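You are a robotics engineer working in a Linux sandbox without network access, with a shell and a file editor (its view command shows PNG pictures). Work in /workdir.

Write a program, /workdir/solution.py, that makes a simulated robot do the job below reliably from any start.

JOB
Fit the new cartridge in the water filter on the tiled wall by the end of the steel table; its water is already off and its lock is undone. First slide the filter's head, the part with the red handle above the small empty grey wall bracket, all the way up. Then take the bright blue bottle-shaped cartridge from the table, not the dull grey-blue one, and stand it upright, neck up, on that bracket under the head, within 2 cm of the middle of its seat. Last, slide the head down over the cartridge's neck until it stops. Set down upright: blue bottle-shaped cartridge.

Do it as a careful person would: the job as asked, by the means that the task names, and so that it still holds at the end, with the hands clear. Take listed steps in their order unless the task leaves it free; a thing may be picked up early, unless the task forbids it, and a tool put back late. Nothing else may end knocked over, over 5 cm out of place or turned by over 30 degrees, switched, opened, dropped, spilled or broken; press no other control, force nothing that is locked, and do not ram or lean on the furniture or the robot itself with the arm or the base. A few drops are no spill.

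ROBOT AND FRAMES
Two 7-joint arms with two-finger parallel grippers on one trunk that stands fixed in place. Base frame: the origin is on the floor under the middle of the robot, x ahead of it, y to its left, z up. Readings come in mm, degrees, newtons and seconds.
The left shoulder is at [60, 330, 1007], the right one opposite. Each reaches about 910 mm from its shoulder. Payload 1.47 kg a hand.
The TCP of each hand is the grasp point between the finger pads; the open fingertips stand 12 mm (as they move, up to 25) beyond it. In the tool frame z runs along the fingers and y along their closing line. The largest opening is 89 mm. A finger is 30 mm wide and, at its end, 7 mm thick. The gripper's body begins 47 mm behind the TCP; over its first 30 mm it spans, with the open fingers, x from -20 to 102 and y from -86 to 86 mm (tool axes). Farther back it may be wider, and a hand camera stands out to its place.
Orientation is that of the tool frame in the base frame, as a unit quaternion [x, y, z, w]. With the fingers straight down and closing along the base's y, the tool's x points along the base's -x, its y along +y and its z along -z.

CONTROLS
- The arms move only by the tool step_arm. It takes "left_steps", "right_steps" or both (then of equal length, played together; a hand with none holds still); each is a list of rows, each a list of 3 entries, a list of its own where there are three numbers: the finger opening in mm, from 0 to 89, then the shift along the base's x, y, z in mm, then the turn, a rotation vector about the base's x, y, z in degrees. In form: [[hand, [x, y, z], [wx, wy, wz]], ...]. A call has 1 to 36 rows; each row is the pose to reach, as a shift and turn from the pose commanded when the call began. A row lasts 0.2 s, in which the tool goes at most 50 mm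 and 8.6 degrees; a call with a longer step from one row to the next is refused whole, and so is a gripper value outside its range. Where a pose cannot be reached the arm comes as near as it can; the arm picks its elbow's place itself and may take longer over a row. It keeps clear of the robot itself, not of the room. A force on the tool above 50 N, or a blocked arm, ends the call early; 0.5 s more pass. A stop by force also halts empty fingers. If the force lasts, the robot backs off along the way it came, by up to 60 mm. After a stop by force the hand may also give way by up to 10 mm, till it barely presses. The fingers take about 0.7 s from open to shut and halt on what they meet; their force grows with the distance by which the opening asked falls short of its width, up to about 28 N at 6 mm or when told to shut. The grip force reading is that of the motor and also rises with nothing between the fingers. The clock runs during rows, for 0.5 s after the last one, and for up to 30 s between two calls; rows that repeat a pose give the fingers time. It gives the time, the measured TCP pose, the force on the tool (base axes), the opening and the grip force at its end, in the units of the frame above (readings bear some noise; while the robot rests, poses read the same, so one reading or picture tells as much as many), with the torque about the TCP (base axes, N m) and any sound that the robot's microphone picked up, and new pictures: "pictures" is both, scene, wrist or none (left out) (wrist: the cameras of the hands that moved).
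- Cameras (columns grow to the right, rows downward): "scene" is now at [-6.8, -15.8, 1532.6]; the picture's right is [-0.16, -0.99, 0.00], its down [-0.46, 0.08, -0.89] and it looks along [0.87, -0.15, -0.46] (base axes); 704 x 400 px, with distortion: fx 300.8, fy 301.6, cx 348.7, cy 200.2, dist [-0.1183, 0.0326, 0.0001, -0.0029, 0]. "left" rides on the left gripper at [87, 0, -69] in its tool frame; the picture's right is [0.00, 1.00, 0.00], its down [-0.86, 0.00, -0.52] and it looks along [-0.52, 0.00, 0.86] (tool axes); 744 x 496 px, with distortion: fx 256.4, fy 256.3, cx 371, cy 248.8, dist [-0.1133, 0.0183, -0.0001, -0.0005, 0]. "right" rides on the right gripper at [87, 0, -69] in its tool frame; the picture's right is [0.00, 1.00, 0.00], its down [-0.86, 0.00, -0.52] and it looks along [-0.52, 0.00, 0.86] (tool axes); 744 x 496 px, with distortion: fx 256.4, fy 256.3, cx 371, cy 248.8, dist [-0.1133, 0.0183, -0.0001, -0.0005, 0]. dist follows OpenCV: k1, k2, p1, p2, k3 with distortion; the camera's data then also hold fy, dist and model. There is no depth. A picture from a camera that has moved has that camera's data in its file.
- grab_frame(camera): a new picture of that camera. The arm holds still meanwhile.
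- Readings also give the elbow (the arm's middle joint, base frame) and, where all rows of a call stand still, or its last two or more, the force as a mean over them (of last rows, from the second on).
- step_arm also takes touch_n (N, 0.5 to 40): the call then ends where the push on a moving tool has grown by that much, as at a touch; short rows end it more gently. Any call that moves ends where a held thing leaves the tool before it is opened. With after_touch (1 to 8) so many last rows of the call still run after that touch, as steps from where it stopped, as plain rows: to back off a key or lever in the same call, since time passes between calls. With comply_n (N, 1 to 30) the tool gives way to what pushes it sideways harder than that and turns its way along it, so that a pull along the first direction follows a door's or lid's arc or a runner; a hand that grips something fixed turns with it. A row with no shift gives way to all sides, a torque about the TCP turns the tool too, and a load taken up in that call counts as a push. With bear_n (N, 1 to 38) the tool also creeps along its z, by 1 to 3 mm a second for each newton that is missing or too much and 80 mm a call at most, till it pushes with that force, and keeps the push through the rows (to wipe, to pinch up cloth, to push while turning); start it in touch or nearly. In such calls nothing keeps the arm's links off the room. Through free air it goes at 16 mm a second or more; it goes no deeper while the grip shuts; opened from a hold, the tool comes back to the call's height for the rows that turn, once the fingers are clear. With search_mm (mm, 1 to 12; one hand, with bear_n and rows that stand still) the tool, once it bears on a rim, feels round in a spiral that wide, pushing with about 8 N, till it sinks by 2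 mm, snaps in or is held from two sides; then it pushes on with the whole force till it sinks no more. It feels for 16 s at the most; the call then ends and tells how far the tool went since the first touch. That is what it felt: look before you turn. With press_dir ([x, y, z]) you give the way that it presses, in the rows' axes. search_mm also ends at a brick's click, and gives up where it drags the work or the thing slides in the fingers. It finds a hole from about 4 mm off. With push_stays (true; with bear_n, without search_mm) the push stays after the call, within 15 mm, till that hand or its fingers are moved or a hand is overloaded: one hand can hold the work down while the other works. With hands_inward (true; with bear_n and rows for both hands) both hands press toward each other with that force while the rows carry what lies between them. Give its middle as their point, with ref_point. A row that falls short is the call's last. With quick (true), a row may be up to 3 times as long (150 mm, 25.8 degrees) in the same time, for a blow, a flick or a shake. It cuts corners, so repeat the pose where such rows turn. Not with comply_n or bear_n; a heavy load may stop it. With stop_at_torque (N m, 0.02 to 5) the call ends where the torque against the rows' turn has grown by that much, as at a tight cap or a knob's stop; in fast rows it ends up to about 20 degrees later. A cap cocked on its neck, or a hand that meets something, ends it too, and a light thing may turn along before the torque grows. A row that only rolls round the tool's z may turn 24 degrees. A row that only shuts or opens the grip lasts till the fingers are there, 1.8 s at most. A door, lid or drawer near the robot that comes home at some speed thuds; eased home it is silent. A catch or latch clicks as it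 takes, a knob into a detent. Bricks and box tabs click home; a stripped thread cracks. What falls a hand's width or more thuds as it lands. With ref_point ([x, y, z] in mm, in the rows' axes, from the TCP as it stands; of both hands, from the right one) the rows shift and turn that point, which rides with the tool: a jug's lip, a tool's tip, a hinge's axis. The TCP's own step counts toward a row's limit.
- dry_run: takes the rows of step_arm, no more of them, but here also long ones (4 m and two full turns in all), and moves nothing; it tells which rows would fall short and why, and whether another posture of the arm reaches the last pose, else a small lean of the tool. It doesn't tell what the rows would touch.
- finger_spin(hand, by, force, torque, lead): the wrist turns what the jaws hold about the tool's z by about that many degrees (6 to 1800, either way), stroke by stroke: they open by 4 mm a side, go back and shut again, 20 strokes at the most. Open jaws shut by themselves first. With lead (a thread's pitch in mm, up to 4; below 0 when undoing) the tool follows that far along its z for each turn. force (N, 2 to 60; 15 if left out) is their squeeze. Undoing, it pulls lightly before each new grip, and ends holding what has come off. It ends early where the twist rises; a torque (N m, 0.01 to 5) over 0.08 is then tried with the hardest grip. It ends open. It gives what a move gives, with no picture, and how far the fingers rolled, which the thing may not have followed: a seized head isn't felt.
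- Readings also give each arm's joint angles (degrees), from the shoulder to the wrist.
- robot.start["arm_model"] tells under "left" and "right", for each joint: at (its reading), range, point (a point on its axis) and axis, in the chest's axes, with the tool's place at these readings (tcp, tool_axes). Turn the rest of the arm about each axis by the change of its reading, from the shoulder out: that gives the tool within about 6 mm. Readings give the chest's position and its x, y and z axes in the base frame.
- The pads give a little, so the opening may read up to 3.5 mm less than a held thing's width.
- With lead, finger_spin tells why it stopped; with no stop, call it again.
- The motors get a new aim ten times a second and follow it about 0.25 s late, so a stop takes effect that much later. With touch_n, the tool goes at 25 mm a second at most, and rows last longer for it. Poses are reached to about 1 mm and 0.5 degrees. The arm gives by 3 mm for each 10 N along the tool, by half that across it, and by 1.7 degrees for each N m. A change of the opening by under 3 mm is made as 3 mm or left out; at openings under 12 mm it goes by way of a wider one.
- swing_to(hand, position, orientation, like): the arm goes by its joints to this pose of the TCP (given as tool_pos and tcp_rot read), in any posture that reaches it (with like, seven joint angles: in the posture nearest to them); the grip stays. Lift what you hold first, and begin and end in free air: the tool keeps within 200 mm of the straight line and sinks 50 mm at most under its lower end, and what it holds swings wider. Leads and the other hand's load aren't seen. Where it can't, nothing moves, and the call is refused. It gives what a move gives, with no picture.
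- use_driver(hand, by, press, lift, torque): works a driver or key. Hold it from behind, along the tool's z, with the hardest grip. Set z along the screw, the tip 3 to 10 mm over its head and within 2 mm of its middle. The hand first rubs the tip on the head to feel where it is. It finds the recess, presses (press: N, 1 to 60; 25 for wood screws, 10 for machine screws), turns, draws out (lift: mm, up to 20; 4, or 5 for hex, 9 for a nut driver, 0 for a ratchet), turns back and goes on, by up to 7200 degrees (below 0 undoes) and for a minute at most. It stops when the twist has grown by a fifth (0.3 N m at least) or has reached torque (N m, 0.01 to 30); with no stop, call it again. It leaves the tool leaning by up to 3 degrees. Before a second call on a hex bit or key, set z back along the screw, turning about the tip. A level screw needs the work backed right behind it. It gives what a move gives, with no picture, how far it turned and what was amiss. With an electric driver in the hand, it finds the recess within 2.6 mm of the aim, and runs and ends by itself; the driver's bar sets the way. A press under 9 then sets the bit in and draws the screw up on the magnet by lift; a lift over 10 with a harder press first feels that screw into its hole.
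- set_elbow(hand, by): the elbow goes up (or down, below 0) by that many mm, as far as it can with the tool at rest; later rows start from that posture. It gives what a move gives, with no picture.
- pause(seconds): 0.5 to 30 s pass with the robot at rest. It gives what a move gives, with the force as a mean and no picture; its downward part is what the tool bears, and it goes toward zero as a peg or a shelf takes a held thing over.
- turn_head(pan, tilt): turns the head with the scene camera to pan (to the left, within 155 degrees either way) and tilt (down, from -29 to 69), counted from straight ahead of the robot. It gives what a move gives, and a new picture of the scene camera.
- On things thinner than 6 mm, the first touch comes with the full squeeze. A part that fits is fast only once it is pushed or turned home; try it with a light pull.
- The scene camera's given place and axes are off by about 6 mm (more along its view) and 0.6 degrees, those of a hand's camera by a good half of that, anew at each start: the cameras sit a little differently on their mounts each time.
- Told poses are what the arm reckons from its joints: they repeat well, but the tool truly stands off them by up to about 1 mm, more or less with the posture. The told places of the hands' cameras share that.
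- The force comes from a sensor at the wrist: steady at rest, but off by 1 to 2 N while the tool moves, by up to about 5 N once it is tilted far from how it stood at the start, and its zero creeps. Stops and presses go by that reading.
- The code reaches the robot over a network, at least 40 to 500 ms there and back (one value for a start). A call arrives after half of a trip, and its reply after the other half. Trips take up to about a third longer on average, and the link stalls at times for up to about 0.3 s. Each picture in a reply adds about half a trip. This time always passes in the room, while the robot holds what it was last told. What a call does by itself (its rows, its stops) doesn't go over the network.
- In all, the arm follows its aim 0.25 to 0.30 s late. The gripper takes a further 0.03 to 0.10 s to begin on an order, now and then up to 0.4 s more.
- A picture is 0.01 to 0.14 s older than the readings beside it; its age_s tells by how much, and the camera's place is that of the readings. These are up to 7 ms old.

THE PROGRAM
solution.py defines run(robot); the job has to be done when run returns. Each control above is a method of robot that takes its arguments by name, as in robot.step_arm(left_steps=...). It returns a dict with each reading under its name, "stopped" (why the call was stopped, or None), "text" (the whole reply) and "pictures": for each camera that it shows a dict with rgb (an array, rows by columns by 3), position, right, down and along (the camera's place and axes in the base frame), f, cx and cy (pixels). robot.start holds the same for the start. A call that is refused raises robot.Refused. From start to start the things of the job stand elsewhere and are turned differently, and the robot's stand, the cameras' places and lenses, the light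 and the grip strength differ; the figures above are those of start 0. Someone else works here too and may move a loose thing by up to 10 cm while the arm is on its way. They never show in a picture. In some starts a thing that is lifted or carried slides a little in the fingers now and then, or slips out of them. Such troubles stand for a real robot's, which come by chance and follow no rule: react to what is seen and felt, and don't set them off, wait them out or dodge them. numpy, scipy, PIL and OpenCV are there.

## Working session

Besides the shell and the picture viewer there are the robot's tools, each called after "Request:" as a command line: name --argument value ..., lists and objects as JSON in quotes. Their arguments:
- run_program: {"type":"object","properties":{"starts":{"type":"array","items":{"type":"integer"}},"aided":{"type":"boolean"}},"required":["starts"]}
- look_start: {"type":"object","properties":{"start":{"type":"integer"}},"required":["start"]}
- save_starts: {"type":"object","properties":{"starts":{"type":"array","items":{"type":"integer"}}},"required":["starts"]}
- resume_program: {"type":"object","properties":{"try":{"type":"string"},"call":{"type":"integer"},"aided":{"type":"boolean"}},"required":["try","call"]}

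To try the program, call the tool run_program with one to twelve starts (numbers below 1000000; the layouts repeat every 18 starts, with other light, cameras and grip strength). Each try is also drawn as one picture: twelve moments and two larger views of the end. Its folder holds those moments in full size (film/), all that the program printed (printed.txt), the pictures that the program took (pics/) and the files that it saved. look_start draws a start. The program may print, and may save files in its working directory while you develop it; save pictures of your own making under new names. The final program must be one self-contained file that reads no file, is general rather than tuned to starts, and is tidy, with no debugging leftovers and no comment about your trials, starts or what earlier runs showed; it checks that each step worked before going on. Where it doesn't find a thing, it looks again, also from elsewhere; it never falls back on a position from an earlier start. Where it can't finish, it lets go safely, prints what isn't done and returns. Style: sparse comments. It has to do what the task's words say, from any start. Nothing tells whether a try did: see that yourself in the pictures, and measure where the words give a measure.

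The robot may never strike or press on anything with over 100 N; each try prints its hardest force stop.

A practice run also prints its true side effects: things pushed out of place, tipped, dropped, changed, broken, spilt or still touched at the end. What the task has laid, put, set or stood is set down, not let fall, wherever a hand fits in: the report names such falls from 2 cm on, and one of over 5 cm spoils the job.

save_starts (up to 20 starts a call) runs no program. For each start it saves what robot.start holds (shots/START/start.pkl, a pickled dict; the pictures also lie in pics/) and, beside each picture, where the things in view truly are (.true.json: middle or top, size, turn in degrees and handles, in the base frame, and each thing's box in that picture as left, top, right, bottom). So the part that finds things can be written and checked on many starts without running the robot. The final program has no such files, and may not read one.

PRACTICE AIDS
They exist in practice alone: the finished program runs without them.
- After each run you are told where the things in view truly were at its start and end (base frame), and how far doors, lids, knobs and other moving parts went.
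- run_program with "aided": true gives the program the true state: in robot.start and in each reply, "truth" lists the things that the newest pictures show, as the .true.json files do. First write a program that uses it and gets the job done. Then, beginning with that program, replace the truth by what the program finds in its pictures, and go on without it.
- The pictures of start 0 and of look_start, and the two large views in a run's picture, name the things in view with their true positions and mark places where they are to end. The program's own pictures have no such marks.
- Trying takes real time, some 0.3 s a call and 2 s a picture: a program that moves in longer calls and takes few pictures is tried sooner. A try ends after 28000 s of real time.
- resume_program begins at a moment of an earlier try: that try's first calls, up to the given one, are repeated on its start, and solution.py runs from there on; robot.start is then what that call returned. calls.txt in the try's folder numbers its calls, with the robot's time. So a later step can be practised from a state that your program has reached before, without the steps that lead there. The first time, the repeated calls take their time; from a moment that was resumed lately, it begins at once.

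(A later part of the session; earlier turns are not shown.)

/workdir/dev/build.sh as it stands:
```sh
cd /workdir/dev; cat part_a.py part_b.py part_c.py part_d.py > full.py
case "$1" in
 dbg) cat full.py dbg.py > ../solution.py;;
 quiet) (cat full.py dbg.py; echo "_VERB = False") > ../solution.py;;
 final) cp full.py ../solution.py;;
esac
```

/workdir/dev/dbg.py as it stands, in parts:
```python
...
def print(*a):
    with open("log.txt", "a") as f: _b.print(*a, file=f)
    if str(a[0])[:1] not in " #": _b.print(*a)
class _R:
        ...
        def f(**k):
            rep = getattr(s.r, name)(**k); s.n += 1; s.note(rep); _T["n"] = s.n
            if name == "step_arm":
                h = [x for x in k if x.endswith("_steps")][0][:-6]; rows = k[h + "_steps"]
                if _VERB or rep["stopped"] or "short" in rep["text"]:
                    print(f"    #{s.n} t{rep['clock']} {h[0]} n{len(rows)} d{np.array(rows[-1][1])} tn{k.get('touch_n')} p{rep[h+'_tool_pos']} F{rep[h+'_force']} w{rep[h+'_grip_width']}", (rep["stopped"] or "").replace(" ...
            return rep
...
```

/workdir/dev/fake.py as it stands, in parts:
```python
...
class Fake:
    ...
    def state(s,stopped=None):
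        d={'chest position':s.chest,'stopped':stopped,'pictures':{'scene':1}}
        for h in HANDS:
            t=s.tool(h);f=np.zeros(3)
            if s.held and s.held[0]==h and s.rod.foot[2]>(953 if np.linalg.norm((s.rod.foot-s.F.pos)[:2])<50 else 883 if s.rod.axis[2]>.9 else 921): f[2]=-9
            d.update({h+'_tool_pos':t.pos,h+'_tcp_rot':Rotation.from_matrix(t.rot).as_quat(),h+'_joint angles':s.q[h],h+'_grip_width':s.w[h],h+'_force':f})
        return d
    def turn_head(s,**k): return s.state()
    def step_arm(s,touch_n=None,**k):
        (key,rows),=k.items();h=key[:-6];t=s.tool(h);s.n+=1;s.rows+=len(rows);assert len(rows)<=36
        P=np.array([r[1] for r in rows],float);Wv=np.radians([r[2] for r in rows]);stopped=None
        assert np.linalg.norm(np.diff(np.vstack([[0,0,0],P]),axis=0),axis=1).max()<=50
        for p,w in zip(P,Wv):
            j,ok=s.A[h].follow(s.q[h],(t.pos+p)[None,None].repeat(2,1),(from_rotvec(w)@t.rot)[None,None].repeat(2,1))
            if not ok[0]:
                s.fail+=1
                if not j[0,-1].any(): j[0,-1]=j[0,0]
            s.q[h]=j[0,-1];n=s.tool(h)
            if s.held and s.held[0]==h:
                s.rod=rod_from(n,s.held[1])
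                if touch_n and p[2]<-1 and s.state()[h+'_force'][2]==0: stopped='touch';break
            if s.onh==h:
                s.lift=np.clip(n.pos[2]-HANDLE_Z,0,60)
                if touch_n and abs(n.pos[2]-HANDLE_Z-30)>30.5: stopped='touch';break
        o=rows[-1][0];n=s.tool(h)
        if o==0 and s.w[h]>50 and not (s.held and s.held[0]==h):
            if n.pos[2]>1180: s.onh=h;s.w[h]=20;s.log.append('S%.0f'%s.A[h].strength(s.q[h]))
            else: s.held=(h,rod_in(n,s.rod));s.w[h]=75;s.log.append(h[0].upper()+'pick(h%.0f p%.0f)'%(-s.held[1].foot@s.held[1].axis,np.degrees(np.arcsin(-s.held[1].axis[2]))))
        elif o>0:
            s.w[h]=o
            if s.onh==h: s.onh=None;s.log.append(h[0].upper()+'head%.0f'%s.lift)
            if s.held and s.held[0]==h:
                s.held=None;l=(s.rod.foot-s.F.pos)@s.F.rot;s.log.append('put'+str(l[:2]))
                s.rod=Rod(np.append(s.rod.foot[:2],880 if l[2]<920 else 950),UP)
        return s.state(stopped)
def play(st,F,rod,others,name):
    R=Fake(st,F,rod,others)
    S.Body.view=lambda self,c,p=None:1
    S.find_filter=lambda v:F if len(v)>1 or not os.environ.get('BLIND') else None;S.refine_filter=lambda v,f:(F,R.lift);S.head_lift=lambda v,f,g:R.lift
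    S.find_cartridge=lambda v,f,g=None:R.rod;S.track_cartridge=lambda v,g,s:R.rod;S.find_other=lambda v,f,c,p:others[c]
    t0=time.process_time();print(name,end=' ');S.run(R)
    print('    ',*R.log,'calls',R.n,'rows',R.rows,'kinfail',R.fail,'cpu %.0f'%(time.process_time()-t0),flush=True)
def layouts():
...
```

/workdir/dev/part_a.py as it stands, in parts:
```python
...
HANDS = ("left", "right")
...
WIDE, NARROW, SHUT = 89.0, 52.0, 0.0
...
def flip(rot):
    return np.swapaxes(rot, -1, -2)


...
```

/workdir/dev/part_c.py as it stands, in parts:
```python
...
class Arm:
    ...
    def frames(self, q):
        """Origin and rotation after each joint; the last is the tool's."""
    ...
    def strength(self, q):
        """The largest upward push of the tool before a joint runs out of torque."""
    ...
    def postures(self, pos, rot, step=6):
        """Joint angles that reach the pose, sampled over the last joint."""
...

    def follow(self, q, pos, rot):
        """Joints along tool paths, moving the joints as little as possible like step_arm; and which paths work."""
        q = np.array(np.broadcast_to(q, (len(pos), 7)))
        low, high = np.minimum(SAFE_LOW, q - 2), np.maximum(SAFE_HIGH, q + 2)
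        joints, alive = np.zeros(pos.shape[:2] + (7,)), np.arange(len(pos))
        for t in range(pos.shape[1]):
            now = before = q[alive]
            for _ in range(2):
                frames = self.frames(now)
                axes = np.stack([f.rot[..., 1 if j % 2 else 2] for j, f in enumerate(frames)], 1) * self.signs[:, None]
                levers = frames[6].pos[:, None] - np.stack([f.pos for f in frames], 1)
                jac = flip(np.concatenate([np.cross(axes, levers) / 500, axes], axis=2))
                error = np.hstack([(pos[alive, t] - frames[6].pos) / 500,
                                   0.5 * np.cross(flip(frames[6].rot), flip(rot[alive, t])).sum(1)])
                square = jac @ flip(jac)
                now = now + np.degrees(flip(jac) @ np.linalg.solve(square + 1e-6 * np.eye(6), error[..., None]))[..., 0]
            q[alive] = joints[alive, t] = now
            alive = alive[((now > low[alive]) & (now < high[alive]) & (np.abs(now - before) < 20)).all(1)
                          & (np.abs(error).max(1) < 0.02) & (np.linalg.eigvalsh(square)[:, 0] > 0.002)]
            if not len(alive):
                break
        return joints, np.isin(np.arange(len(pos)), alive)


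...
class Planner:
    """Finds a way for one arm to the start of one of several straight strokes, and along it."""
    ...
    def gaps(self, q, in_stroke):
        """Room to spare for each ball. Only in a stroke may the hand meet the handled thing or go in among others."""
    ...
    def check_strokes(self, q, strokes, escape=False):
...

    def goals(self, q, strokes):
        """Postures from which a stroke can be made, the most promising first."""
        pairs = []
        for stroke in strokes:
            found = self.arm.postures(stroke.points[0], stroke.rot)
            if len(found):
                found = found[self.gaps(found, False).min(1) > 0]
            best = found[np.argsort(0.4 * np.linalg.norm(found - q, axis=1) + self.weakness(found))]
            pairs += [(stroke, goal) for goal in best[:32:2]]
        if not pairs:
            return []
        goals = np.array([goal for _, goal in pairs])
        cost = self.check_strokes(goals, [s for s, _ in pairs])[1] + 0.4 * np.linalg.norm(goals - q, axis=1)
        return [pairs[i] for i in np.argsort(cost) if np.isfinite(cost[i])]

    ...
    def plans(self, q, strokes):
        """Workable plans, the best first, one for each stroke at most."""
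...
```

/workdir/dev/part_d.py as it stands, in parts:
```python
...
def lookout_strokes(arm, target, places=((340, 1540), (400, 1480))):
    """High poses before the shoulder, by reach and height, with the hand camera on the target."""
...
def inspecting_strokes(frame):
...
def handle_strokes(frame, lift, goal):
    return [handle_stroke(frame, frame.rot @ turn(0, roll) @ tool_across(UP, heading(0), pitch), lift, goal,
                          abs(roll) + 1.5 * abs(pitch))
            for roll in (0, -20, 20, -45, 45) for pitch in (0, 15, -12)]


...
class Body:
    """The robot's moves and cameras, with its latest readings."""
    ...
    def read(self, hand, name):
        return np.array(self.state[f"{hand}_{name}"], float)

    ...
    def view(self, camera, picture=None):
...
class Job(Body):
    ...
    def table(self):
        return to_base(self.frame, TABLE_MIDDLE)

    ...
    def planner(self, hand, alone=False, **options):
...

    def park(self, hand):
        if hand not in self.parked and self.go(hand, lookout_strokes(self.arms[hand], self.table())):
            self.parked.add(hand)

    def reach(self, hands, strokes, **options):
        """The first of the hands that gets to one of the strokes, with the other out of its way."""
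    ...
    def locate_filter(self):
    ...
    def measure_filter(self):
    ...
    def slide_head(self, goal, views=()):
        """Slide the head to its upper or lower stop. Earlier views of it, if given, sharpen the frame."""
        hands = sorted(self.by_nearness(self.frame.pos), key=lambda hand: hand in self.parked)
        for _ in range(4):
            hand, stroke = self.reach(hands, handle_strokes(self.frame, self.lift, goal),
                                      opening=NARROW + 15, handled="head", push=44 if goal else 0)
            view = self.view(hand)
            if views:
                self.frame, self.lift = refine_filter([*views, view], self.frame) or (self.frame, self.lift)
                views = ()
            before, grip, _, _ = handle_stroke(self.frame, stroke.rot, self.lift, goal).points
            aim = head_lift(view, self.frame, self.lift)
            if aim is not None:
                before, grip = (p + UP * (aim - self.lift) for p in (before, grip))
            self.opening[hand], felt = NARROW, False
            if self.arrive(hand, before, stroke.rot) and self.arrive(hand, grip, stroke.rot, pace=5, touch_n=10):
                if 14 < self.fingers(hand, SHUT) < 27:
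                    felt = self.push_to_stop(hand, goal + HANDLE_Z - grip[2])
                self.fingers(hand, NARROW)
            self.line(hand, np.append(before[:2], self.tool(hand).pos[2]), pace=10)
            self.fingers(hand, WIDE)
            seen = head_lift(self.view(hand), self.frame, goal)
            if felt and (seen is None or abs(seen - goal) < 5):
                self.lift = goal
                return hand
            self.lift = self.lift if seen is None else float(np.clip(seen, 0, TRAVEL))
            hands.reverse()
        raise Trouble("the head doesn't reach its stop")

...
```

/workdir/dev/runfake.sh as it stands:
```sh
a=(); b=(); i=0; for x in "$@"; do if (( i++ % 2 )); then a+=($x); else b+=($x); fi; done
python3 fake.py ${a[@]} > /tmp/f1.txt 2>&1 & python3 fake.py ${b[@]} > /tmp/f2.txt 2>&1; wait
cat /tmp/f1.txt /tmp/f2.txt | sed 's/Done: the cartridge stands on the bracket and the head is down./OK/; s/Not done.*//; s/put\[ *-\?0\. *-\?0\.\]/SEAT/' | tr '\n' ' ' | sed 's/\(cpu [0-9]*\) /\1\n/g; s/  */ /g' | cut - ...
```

```bash
cd /workdir/dev; wc -l part_*.py; sed -i 's/S.Body.view=lambda self,c,p=None:1/S.Body.view=lambda self,c,p=None:__import__("types").SimpleNamespace(blockers=[])/' fake.py; BLIND=1 bash runfake.sh $(seq 0 17); bash runfake.sh 100 104 111 126
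```

```text
  136 part_a.py
  329 part_b.py
  249 part_c.py
  588 part_d.py
 1302 total
1 OK S45 Lhead60 Lpick(h147 p12) SEAT S20 Lhead0 calls 50 rows 506 kinfail 0 cpu 11
3 OK S22 Lhead60 Rpick(h121 p-10) put[-470. -345.] Lpick(h130 p0) SEAT S37 Lhead0 calls 76 rows 758 kinfail 1 cpu 13
5 OK S44 Lhead60 Lpick(h147 p12) SEAT S31 Lhead0 calls 51 rows 527 kinfail 0 cpu 8
7 OK S45 Lhead60 Rpick(h147 p12) SEAT S20 Rhead0 calls 50 rows 493 kinfail 1 cpu 8
9 OK S28 Lhead60 Rpick(h147 p12) put[-470. -345.] Rpick(h130 p-0) SEAT S20 Rhead0 calls 68 rows 649 kinfail 0 cpu 21
11 OK S51 Lhead60 Lpick(h147 p12) SEAT S33 Lhead0 calls 49 rows 514 kinfail 0 cpu 9
13 OK S50 Lhead60 Lpick(h130 p-0) SEAT S32 Lhead0 calls 50 rows 521 kinfail 0 cpu 9
15 OK S21 Rhead60 Rpick(h130 p0) SEAT S22 Rhead0 calls 50 rows 520 kinfail 0 cpu 10
17 Stopped: no arm has a clear way there. calls 12 rows 118 kinfail 2 cpu 5
0 OK S45 Lhead60 Rpick(h130 p-0) SEAT S21 Rhead0 calls 53 rows 549 kinfail 0 cpu 11
2 OK S37 Lhead60 Lpick(h147 p12) SEAT S30 Lhead0 calls 50 rows 517 kinfail 0 cpu 12
4 OK S33 Lhead60 Lpick(h147 p12) SEAT S20 Lhead0 calls 51 rows 518 kinfail 0 cpu 10
6 OK S38 Lhead60 Rpick(h147 p12) SEAT S20 Rhead0 calls 50 rows 505 kinfail 0 cpu 8
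8 OK S40 Lhead60 Rpick(h147 p12) SEAT S22 Rhead0 calls 50 rows 518 kinfail 1 cpu 13
10 OK S22 Rhead60 Rpick(h130 p0) SEAT S25 Rhead0 calls 52 rows 544 kinfail 0 cpu 9
12 OK S32 Lhead60 Rpick(h130 p-0) SEAT S20 Rhead0 calls 51 rows 519 kinfail 0 cpu 9
14 OK S44 Lhead60 Lpick(h147 p12) SEAT S29 Lhead0 calls 50 rows 507 kinfail 0 cpu 9
16 OK S42 Lhead60 Lpick(h147 p12) SEAT S29 Lhead0 calls 50 rows 504 kinfail 0 cpu 11
104(L14 [-183. -382.] lying 45) OK S46 Lhead60 Lpick(h118 p-34) SEAT S20 Lhead0 calls 46 rows 499 kinfail 0 cpu 7
126(L0 [-143. -414.] lying -79) OK S43 Lhead60 Rpick(h118 p-34) SEAT S23 Rhead0 calls 47 rows 496 kinfail 0 cpu 6
100(L10 [-184. -401.] lying 15) OK S28 Rhead60 Rpick(h119 p-22) SEAT S32 Rhead0 calls 56 rows 616 kinfail 0 cpu 8
111(L3 [-132. -471.] lying 122) Stopped: no hand can get at the cartridge. S22 Lhead60 calls 24 rows 271 kinfail 1 cpu 4
```

```bash
cd /workdir/dev; cat > d2.py <<'EOF'
from fake import *
import re,ast
A=Arm('right',[0,0,1007])
for l in open('../runs/006_start2/printed.txt'):
    if l.startswith('elbow'):
        q0,q1=[np.array(ast.literal_eval(x)) for x in re.findall(r'\[[^\]]*\]',l)[:2]]
        print(l.split()[1],q0,q1,'dz',(A.frames(q1)[3].pos-A.frames(q0)[3].pos),'tool',A.frames(q1)[6].pos-A.frames(q0)[6].pos)
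L=layouts()
for i in (3,10,15,4):
    st,F,rod,oth=L[i];R=Fake(st,F,rod,oth);J=Job(R);J.frame=F
    for h in HANDS:
        P=J.planner(h,alone=True,opening=67,handled='head');out=[]
        for s in handle_strokes(F,0,60):
            g=P.arm.postures(s.points[2],s.rot,3)
            if len(g): g=g[P.gaps(g,True).min(1)>0]
            out+=[(P.arm.strength(x).round(1),s.cost,x,P.arm.frames(x)[3].pos) for x in g]
        out.sort(key=lambda o:-o[0]);print(i,h,len(out),out[:1],[o[0] for o in out if o[1]==0][:1])
EOF
python3 d2.py | sed 's/np.float64//g; s/array//g'
```

```text
60.0 [ 28.  48. -79.  75.  82.  14. -35.] [ 12.  27. -48.  84.  -0.  -3.  20.] dz [-54. -62.  58.] tool [0. 1. 0.]
60.0 [-175.  -43.   94.   67.  -67.  -58.  114.] [-175.  -43.   94.   67.  -67.  -58.  114.] dz [0. 0. 0.] tool [-0. -1. -0.]
60.0 [-86.  58. 102.  74. -54.  39.  -7.] [-88.  41.  85.  77. -17.  29. -25.] dz [-10.  46.  55.] tool [-0.  0. -1.]
-60.0 [-115.   42.   96.  100.  -63.   18.   23.] [-110.   60.  108.   98.  -86.   35.   30.] dz [ -3. -53. -62.] tool [-1.  0.  1.]
-60.0 [-144.   30.  109.  114. -109.   -9.   78.] [-135.   50.  112.  120. -101.   10.   56.] dz [-36. -66. -58.] tool [0. 1. 1.]
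-60.0 [-116.   10.  101.  102.  -98.   27.   93.] [ -99.   42.  108.  105. -117.   55.   82.] dz [  -7. -128.  -61.] tool [-0.  0. -1.]
60.0 [-142.   66.  105.  119. -152.   90.   89.] [-145.   54.  102.  117. -144.   84.   97.] dz [15. 28. 50.] tool [-3. -1.  1.]
60.0 [-154.  101.  132.  117.  -97.   53.   12.] [-163.   89.  123.  116.  -87.   40.   13.] dz [-19.  37.  55.] tool [ 1. -0. -0.]
-60.0 [-175.  118.  135.  128. -138.   78.   31.] [-175.  118.  135.  129. -138.   78.   31.] dz [0. 0. 0.] tool [0. 0. 1.]
-60.0 [-132.   61.  121.   90. -106.   97.   61.] [-119.   77.  134.   91. -127.  113.   54.] dz [ 26. -48. -62.] tool [ 0.  0. -1.]
3 left 2481 [((39.4), 20.0, ([ 65.,  49., -76.,  77., -24.,  -6.,  51.]), ([ 201.,  143., 1191.]))] [(39.3)]
3 right 1064 [((26.3), 63.0, ([  -6.,   62.,   84.,   63., -157.,   48.,   42.]), ([ 326., -305., 1138.]))] [(24.7)]
10 left 1663 [((34.0), 63.0, ([ -15.,   53.,   77.,   71., -152.,   44.,   51.]), ([ 307.,  343., 1172.]))] [(32.7)]
10 right 1685 [((34.1), 63.0, ([ -15.,   53.,   77.,   71., -152.,   44.,   51.]), ([ 307., -343., 1172.]))] [(32.7)]
15 left 2217 [((43.1), 20.0, ([ -17.,   45.,   80.,   82., -135.,   60.,  111.]), ([ 279.,  345., 1208.]))] [(40.4)]
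15 right 2306 [((43.1), 20.0, ([ -18.,   45.,   80.,   82., -135.,   60.,  111.]), ([ 279., -345., 1208.]))] [(40.4)]
4 left 4173 [((73.3), 67.5, ([ -82.,   38.,  107.,  105.,   65.,  -86., -135.]), ([ 133.,  488., 1249.]))] [(60.5)]
4 right 0 [] []
```

```bash
cd /workdir/dev; python3 - <<'EOF'
s=open('part_c.py').read()
old=s[s.index("                axes = np.stack([f.rot"):s.index("                error = np.hstack")]
s=s.replace(old,"                jac = self.jacobian(frames)\n")
s=s.replace('''    def follow(self''','''    def jacobian(self, frames):
        axes = np.stack([f.rot[..., 1 if j % 2 else 2] for j, f in enumerate(frames)], -2) * self.signs[:, None]
        levers = frames[6].pos[..., None, :] - np.stack([f.pos for f in frames], -2)
        return flip(np.concatenate([np.cross(axes, levers) / 500, axes], axis=-1))

    def elbow_height(self, q):
        return self.frames(q)[3].pos[..., 2]

    def swivel(self, q, way):
        """The postures passed as the elbow goes up (way 1) or down (-1) with the tool at rest."""
        tool, passed = self.frames(q)[6], [q]
        for _ in range(40):
            free = 4 * np.linalg.svd(self.jacobian(self.frames(q)))[2][-1]
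            free *= way * np.sign(self.elbow_height(q + free) - self.elbow_height(q - free))
            joints, ok = self.follow(q + free, tool.pos[None, None], tool.rot[None, None])
            if not ok[0] or way * (self.elbow_height(joints[0, 0]) - self.elbow_height(q)) < 0.15:
                break
            q = joints[0, 0]
            passed.append(q)
        return np.array(passed)

    def follow(self''')
s=s.replace('''    def goals(self''','''    def best_elbow(self, q, stroke):
        """How far to raise the elbow for the stroke's best posture."""
        options = []
        for way in (1, -1):
            passed = self.arm.swivel(q, way)
            passed = passed[:1 + np.cumprod(self.gaps(passed[1:], False).min(1) > 8).sum()]
            options += zip(self.check_strokes(passed, [stroke] * len(passed))[1], self.arm.elbow_height(passed))
        cost, height = min(options)
        return height - options[0][1] if cost < options[0][0] - 30 else 0.0

    def goals(self''')
open('part_c.py','w').write(s)
s=open('part_d.py').read()
old=s[s.index("            hand, stroke = self.reach(hands, handle_strokes"):s.index("            view = self.view(hand)\n            if views:")]
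s=s.replace(old,'''            options = dict(opening=NARROW + 15, handled="head", push=44 if goal else 0)
            hand, stroke = self.reach(hands, handle_strokes(self.frame, self.lift, goal), **options)
            self.swivel(hand, stroke, **options)
''')
s=s.replace('''    def park(self, hand):''','''    def swivel(self, hand, stroke, **options):
        for _ in range(6):
            rise = self.planner(hand, **options).best_elbow(self.joints(hand), stroke)
            if abs(rise) < 3:
                return
            try:
                self.state = self.robot.set_elbow(hand=hand, by=float(np.clip(rise, -35, 35)))
            except self.robot.Refused:
                return

    def park(self, hand):''')
open('part_d.py','w').write(s)
s=open('fake.py').read()
s=s.replace("    def step_arm(","""    def set_elbow(s,hand,by):
        A=s.A[hand];P=A.swivel(s.q[hand],np.sign(by));z=A.elbow_height(P);s.q[hand]=P[np.argmin(np.abs(z-z[0]-by))];s.log.append('e%.0f'%by);return s.state()
    def step_arm(""")
open('fake.py','w').write(s)
EOF
sh build.sh dbg; bash runfake.sh 1 3 9 10 15 17 12 4 ; BLIND=1 bash runfake.sh 17 17 17 17 6 6 9 9
```

```text
3 OK S38 Lhead60 Rpick(h121 p-10) put[-470. -345.] Lpick(h130 p-0) SEAT S27 Lhead0 calls 66 rows 671 kinfail 1 cpu 13
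10 OK S29 Rhead60 Rpick(h130 p-0) SEAT S28 Rhead0 calls 50 rows 527 kinfail 0 cpu 8
17 OK S28 Lhead60 Rpick(h130 p0) put[-470. -345.] Lpick(h130 p-0) SEAT S35 Lhead0 calls 68 rows 677 kinfail 0 cpu 15
4 OK e-35 e-35 e-35 e-35 e-35 e-35 S28 Lhead60 Lpick(h147 p12) SEAT S28 Lhead0 calls 48 rows 516 kinfail 0 cpu 9
1 OK S30 Lhead60 Lpick(h147 p12) SEAT S21 Lhead0 calls 44 rows 453 kinfail 0 cpu 8
9 OK e-7 S28 Lhead60 Rpick(h132 p12) put[-470. -345.] Rpick(h130 p0) SEAT S20 Rhead0 calls 64 rows 614 kinfail 0 cpu 20
15 OK S34 Rhead60 Rpick(h130 p-0) SEAT S32 Rhead0 calls 47 rows 494 kinfail 0 cpu 9
12 OK S39 Lhead60 Rpick(h130 p-0) SEAT S21 Rhead0 calls 47 rows 478 kinfail 0 cpu 8
17 Stopped: no arm has a clear way there. calls 12 rows 115 kinfail 2 cpu 6
17 Stopped: no arm has a clear way there. calls 12 rows 118 kinfail 2 cpu 5
6 OK S37 Lhead60 Rpick(h147 p12) SEAT S20 Rhead0 calls 50 rows 503 kinfail 0 cpu 9
9 OK S28 Lhead60 Rpick(h147 p12) put[-470. -345.] Rpick(h130 p-0) SEAT S20 Rhead0 calls 68 rows 656 kinfail 0 cpu 22
17 OK S35 Lhead60 Rpick(h147 p12) put[-470. -345.] Lpick(h130 p0) SEAT S36 Lhead0 calls 69 rows 690 kinfail 0 cpu 18
17 Stopped: no arm has a clear way there. calls 12 rows 115 kinfail 2 cpu 5
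6 OK S38 Lhead60 Rpick(h147 p12) SEAT S20 Rhead0 calls 50 rows 507 kinfail 0 cpu 8
9 OK S28 Lhead60 Rpick(h132 p12) put[-470. -345.] Rpick(h130 p-0) SEAT S20 Rhead0 calls 68 rows 648 kinfail 0 cpu 18
```

```bash
cd /workdir/dev; cat > d3.py <<'EOF'
from fake import *
L=layouts()
for i in (4,1,17):
    st,F,rod,oth=L[i];R=Fake(st,F,rod,oth);J=Job(R)
    S.Body.view=lambda self,c,p=None:1;S.refine_filter=lambda v,f:(F,0);S.find_filter=lambda v:F
    J.locate_filter();J.measure_filter();h='left';q=J.joints(h)
    P=J.planner(h,opening=67,handled='head',push=44);ss=handle_strokes(F,0,60)
    pairs=P.goals(q,ss);print(i,q,'pairs',[(g,P.arm.strength(g).round()) for s,g in pairs[:2]])
    pl=P.plans(q,ss);print('  plans',[(round(p.cost),p.joints[-1],P.arm.strength(p.end).round()) for p in pl[:3]])
    for way in(1,-1):
        ps=P.arm.swivel(pl[0].joints[-1],way);print('  ',way,len(ps),P.check_strokes(ps,[pl[0].stroke]*len(ps))[1][::3],P.arm.strength(ps)[::3],P.gaps(ps,False).min(1)[::3])
st,F,rod,oth=L[17]
for k in range(3):
    R=Fake(st,F,rod,oth);J=Job(R);S.find_filter=lambda v:F if len(v)>1 else None
    J.locate_filter();J.doubt=25
    for h in HANDS:
        q=J.joints(h);P=J.planner(h);ss=inspecting_strokes(F);print(h,q,J.tool(h).pos,R.fail,P.gaps(q[None],False).min().round(),len(P.goals(q,ss)),len(P.plans(q,ss)),len(P.plans(q,lookout_strokes(P.arm,J.table()))))
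EOF
python3 d3.py | sed 's/np.float64//g; s/array//g'
```

```text
4 [-35. -40.  32. 133. -61.  52.  90.] pairs [(([-96., -53.,  66., 159.,  15., -48.,  36.]), (52.0)), (([-89., -53.,  71., 154.,  41., -35.,  60.]), (56.0))]
  plans [(573, ([-79., -56.,  55., 146.,  55.,   3., -32.]), (36.0)), (631, ([-68., -38.,  51., 156.,  34., -34.,   1.]), (29.0)), (641, ([-73., -43.,  51., 157.,  24., -31.,  -8.]), (29.0))]
   1 41 [468. 508. 541. 568. 592. 613. 632. 648. 664. 678. 692. 708. 726. 747.] [38. 36. 34. 32. 30. 29. 28. 27. 26. 25. 24. 24. 23. 22.] [42. 42. 42. 42. 42. 42. 42. 42. 42. 42. 42. 42. 42. 42.]
   -1 41 [468. 409. 312. 395. 536. 618. 657. 664. 664. 637. 581. 494. 370. 284.] [38. 41. 45. 44. 39. 36. 35. 34. 36. 38. 42. 48. 56. 65.] [42. 42. 42. 42. 42. 42. 42. 42. 42. 42. 42. 42. 42. 42.]
1 [-36. -30.  50. 120. -58.  69.  95.] pairs [(([-76., -66.,  71., 146.,  69., -10.,  12.]), (43.0)), (([-80., -53.,  80., 149.,  62., -38.,   0.]), (52.0))]
  plans [(549, ([-76., -70.,  49., 151., -44., -10., 108.]), (33.0)), (566, ([-76., -70.,  51., 152., -34., -10., 125.]), (35.0)), (687, ([-68., -59.,  44., 142., -92.,   2., 108.]), (28.0))]
   1 13 [386. 410. 440. 478.  inf] [44. 44. 43. 43. 43.] [11. 10. 11. 12. 14.]
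   -1 8 [386. 365. 347.] [44. 45. 45.] [11. 11. 12.]
17 [-78. -52.  91.  95. -45.  29.  98.] pairs [(([ -34.,   37.,   82.,  101., -136.,   58.,  126.]), (33.0)), (([ -33.,   34.,   79.,  101., -135.,   56.,  108.]), (30.0))]
  plans [(322, ([-94., -64.,  77., 100., -47., -20., 110.]), (31.0)), (350, ([-94., -63.,  78., 101., -44., -20., 126.]), (31.0)), (352, ([-95., -65.,  76.,  99., -51., -21.,  95.]), (32.0))]
   1 41 [286. 330. 365. 390. 409. 422. 432. 438. 442. 445. 448. 453. 463. 479.] [20. 21. 21. 21. 22. 23. 23. 24. 25. 26. 27. 29. 31. 34.] [42. 42. 42. 42. 42. 42. 42. 42. 42. 42. 42. 42. 42. 42.]
   -1 39 [286. 310. 337. 367.  inf  inf  inf  inf  inf  inf  inf  inf  inf] [20. 20. 20. 20. 21. 23. 26. 30. 34. 30. 27. 25. 23.] [42. 42. 42. 42. 42. 42. 42. 42. 42. 42. 42. 42. 42.]
left [-16. -32.   9.  74.   6.  76.   1.] [ 379.  302. 1540.] 0 54.0 118 5 9
right [-16. -28.  20.  68. -17.  83.  23.] [ 379. -302. 1540.] 0 51.0 119 4 13
left [-15. -32.   9.  74.   6.  76.   1.] [ 379.  302. 1540.] 0 54.0 118 5 9
right [-15. -28.  20.  68. -18.  83.  23.] [ 379. -302. 1540.] 0 52.0 119 4 12
left [-16. -32.   9.  74.   7.  76.   1.] [ 379.  302. 1540.] 0 54.0 118 5 9
right [-12. -28.  19.  68. -20.  83.  25.] [ 379. -302. 1540.] 0 53.0 119 4 12
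```

```bash
cd /workdir/dev; cat > d4.py <<'EOF'
from fake import *
L=layouts()
f=Job.travel
def t(self,h,plan):
    r=f(self,h,plan);print('  travel',h,r,plan.joints[-1],self.joints(h),self.robot.fail);return r
Job.travel=t
g=Planner.plans
def p(self,q,ss):
    r=g(self,q,ss);print('  plans',self.arm.side,q,len(ss),len(r),self.gaps(q[None],False).min().round(),self.gaps(q[None],False).argmin()+3);return r
Planner.plans=p
Job.fit_cartridge=lambda s:sys.exit()
os.environ['BLIND']='1'
play(*L[17],'17')
EOF
python3 d4.py; python3 d4.py
```

```text
17   plans -1 [-59. -40.  28.  99.  20. 116. 152.] 30 15 15.0 3
  travel left True [-16. -32.   9.  74.   6.  76.   1.] [-16. -32.   9.  74.   6.  76.   1.] 0
  plans 1 [  28.  -10.    7.   57.    2.  133. -144.] 30 14 30.0 10
  travel right True [-10. -27.  19.  68. -22.  84.  25.] [-10. -27.  19.  68. -22.  84.  25.] 0
  plans 1 [-10. -27.  19.  68. -22.  84.  25.] 60 13 53.0 18
  travel right True [ -6. -13.  -2.  58.  -3.  90.   3.] [ -5. -13.  -2.  58.  -4.  90.   3.] 0
  plans -1 [-16. -32.   9.  74.   6.  76.   1.] 10 5 54.0 22
  travel left True [-47.  -6.  58. 117. -39. -16.  41.] [-46.  -6.  57. 117. -38. -16.  40.] 2
  plans -1 [-46.  -6.  57. 117. -38. -16.  40.] 15 0 54.0 22
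  plans -1 [-46.  -6.  57. 117. -38. -16.  40.] 60 0 54.0 22
  plans -1 [-46.  -6.  57. 117. -38. -16.  40.] 15 0 54.0 22
  plans -1 [-46.  -6.  57. 117. -38. -16.  40.] 60 0 54.0 22
  plans 1 [ -5. -13.  -2.  58.  -4.  90.   3.] 15 0 54.0 22
  plans 1 [ -5. -13.  -2.  58.  -4.  90.   3.] 60 14 54.0 22
  travel right True [ -5. -13.  -2.  58.  -4.  90.   3.] [ -5. -13.  -2.  58.  -4.  90.   3.] 2
  plans 1 [ -5. -13.  -2.  58.  -4.  90.   3.] 15 0 54.0 22
Stopped: no arm has a clear way there. Not done: slide the head up; stand the cartridge on the bracket; slide the head down.
  plans -1 [-46.  -6.  57. 117. -38. -16.  40.] 60 0 54.0 22
  plans 1 [ -5. -13.  -2.  58.  -4.  90.   3.] 60 14 54.0 22
  travel right True [ -5. -13.  -2.  58.  -4.  90.   3.] [ -5. -13.  -2.  58.  -4.  90.   3.] 2
     calls 12 rows 119 kinfail 2 cpu 5
17   plans -1 [-59. -40.  28.  99.  20. 116. 152.] 30 15 15.0 3
  travel left True [-17. -32.   9.  74.   7.  76.   0.] [-17. -32.   9.  74.   7.  76.   0.] 0
  plans 1 [  28.  -10.    7.   57.    2.  133. -144.] 30 15 30.0 10
  travel right True [-13. -28.  20.  68. -19.  83.  24.] [-14. -28.  20.  68. -19.  83.  24.] 0
  plans 1 [-14. -28.  20.  68. -19.  83.  24.] 60 12 52.0 18
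  travel right True [ -9. -13.   0.  58.  -2.  90.   2.] [ -8. -13.  -0.  58.  -2.  90.   2.] 0
  plans -1 [-17. -32.   9.  74.   7.  76.   0.] 10 5 54.0 22
  travel left True [-48.  -6.  58. 117. -39. -16.  41.] [-46.  -6.  57. 117. -38. -16.  40.] 2
  plans -1 [-46.  -6.  57. 117. -38. -16.  40.] 15 0 54.0 22
  plans -1 [-46.  -6.  57. 117. -38. -16.  40.] 60 0 54.0 22
  plans -1 [-46.  -6.  57. 117. -38. -16.  40.] 15 0 54.0 22
  plans -1 [-46.  -6.  57. 117. -38. -16.  40.] 60 0 54.0 22
  plans 1 [ -8. -13.  -0.  58.  -2.  90.   2.] 15 0 54.0 22
  plans 1 [ -8. -13.  -0.  58.  -2.  90.   2.] 60 13 54.0 22
  travel right True [ -8. -13.  -0.  58.  -2.  90.   2.] [ -8. -13.  -0.  58.  -2.  90.   2.] 2
  plans 1 [ -8. -13.  -0.  58.  -2.  90.   2.] 15 0 54.0 22
Stopped: no arm has a clear way there. Not done: slide the head up; stand the cartridge on the bracket; slide the head down.
  plans -1 [-46.  -6.  57. 117. -38. -16.  40.] 60 0 54.0 22
  plans 1 [ -8. -13.  -0.  58.  -2.  90.   2.] 60 13 54.0 22
  travel right True [ -8. -13.  -0.  58.  -2.  90.   2.] [ -8. -13.  -0.  58.  -2.  90.   2.] 2
     calls 12 rows 119 kinfail 2 cpu 5
```

```bash
cd /workdir/dev; ls; wc -l part_*.py; cat part_a.py
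```

```text
build.sh
c1.py
common.py
d1.py
d2.py
d3.py
d4.py
dbg.py
f1.py
fake.py
full.py
k0.py
k1.py
kin.py
lay.pkl
mont.py
p1.py
p2.py
p3.py
p4.py
part_a.py
part_b.py
part_c.py
part_d.py
runfake.sh
t1.py
t2.py
t3.py
t4.py
t5.py
t6.py
tq.py
tq2.py
v1.py
x1.py
x2.py
x3.py
x4.py
xbase.py
  136 part_a.py
  329 part_b.py
  278 part_c.py
  599 part_d.py
 1342 total
"""Fit the new cartridge in the wall-mounted water filter. Units are mm, degrees and newtons."""
from collections import namedtuple

import cv2
import numpy as np
from scipy.optimize import least_squares
from scipy.spatial.transform import Rotation

HANDS = ("left", "right")
UP = np.array([0.0, 0.0, 1.0])
WIDE, NARROW, SHUT = 89.0, 52.0, 0.0

# The filter's frame has its origin on the floor under the seat, x into the wall and y to the left.
TABLE_Z, SEAT_Z, HANDLE_Z, TRAVEL = 880.0, 950.0, 1197.0, 60.0
HANDLE_GRIP_X = -86.0
TABLE_MIDDLE = (-280.0, -480.0, 950.0)
TABLE_TOP = ((-560, 60), (-1000, -270))
ABOVE_TABLE = ((-540, 60), (-1300, -290), (880, 1115))
FIXTURE = ((-70, 60), (-95, 95), (1181, 1460))
FIXED_BOXES = (
    ((52, 900), (-3000, 3000), (0, 3000)),      # wall and back plate
    ((-3000, 900), (492, 900), (0, 3000)),      # side wall
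    ((-560, 60), (-1300, -270), (0, 880)),      # table
    ((40, 60), (-1300, -270), (880, 936)),      # its upstand
    ((-260, 20), (-960, -570), (880, 905)),     # tray
    ((-560, 60), (-1300, -880), (880, 1060)),   # things at the table's far end
    ((-57, 60), (-61, 61), (925, 950)),         # bracket
    ((-186, 60), (100, 300), (925, 950)),       # shelf
    ((-140, -25), (166, 335), (950, 1103)),     # jug
    ((-95, 60), (80, 215), (1270, 1300)),       # spout
    ((-95, -65), (190, 215), (1140, 1300)),
    ((-62, 60), (-84, 84), (1280, 1450)),       # housing and flush button
    ((-20, 60), (-150, -30), (1450, 3000)),     # pipe and valve
    ((-44, 10), (-58, -42), (1214, 1280)),      # lock
    ((-9, 9), (-152, -42), (1211, 1229)),       # lock lever
)
# Where the arms don't go, in the base frame, as long as the room is unknown.
BLIND_BOXES = (((500, 3000), (-3000, 3000), (0, 3000)), ((220, 3000), (-3000, 3000), (0, 1130)),
               ((-3000, 3000), (490, 3000), (0, 3000)), ((-3000, 3000), (-3000, -490), (0, 3000)))

# Outlines of round things, as (distance along the axis, radius).
CARTRIDGE = ((0, 34), (4, 38), (198, 38), (212, 18), (230, 18))
CAN = ((0, 33), (115, 33))
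HANDLE = ((28, 10), (102, 10))
RADIUS, LENGTH = 38.0, 230.0

Pose = namedtuple("Pose", "pos rot")
Rod = namedtuple("Rod", "foot axis")


class Trouble(Exception):
    """The job can't go on."""


class Mishap(Trouble):
    """Something moved or slipped; the step starts again with a new look."""


def unit(v):
    return v / np.linalg.norm(v, axis=-1, keepdims=True)


def heading(yaw):
    return np.array([np.cos(np.radians(yaw)), np.sin(np.radians(yaw)), 0.0])


def bearing(v):
    return np.degrees(np.arctan2(v[1], v[0]))


def wrap(angle):
    return (angle + 180) % 360 - 180


def turn(axis, degrees):
    """Rotation matrices about the coordinate axis 0, 1 or 2."""
    a = np.radians(degrees)
    i, j = (axis + 1) % 3, (axis + 2) % 3
    rot = np.zeros(np.shape(a) + (3, 3))
    rot[..., axis, axis] = 1
    rot[..., i, i] = rot[..., j, j] = np.cos(a)
    rot[..., j, i] = np.sin(a)
    rot[..., i, j] = -rot[..., j, i]
    return rot


def flip(rot):
    return np.swapaxes(rot, -1, -2)


def rotvec(rot):
    return Rotation.from_matrix(rot.reshape(-1, 3, 3)).as_rotvec().reshape(rot.shape[:-1])


def from_rotvec(vec):
    return Rotation.from_rotvec(vec.reshape(-1, 3)).as_matrix().reshape(vec.shape + (3,))


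def tool_across(axis, toward, pitch=0.0):
    """Tool pointing `toward`, camera on the side of `axis`, dipped by `pitch` away from it."""
    z = unit(toward - axis * (toward @ axis))
    return np.column_stack([axis, np.cross(z, axis), z]) @ turn(1, -pitch)


def surface(rod, profile, count=32):
    side = unit(np.cross(rod.axis, UP if abs(rod.axis[2]) < 0.9 else heading(0)))
    a = np.linspace(0, 2 * np.pi, count, endpoint=False)[:, None]
    ring = np.cos(a) * side + np.sin(a) * np.cross(rod.axis, side)
    return np.vstack([rod.foot + along * rod.axis + radius * ring for along, radius in profile])


def corners(box):
    return np.array(np.meshgrid(*box), float).reshape(3, -1).T


def to_base(frame, points):
    return np.asarray(points) @ frame.rot.T + frame.pos


def rod_in(frame, rod):
    return Rod((rod.foot - frame.pos) @ frame.rot, rod.axis @ frame.rot)


def rod_from(frame, rod):
    return Rod(to_base(frame, rod.foot), frame.rot @ rod.axis)


def lean(rod):
    return np.degrees(np.arccos(np.clip(rod.axis[2], -1, 1)))


def apart(a, b):
    """Largest distance between matching ends of two cartridges."""
    return max(np.linalg.norm(a.foot - b.foot + (a.axis - b.axis) * along) for along in (0, LENGTH))
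```

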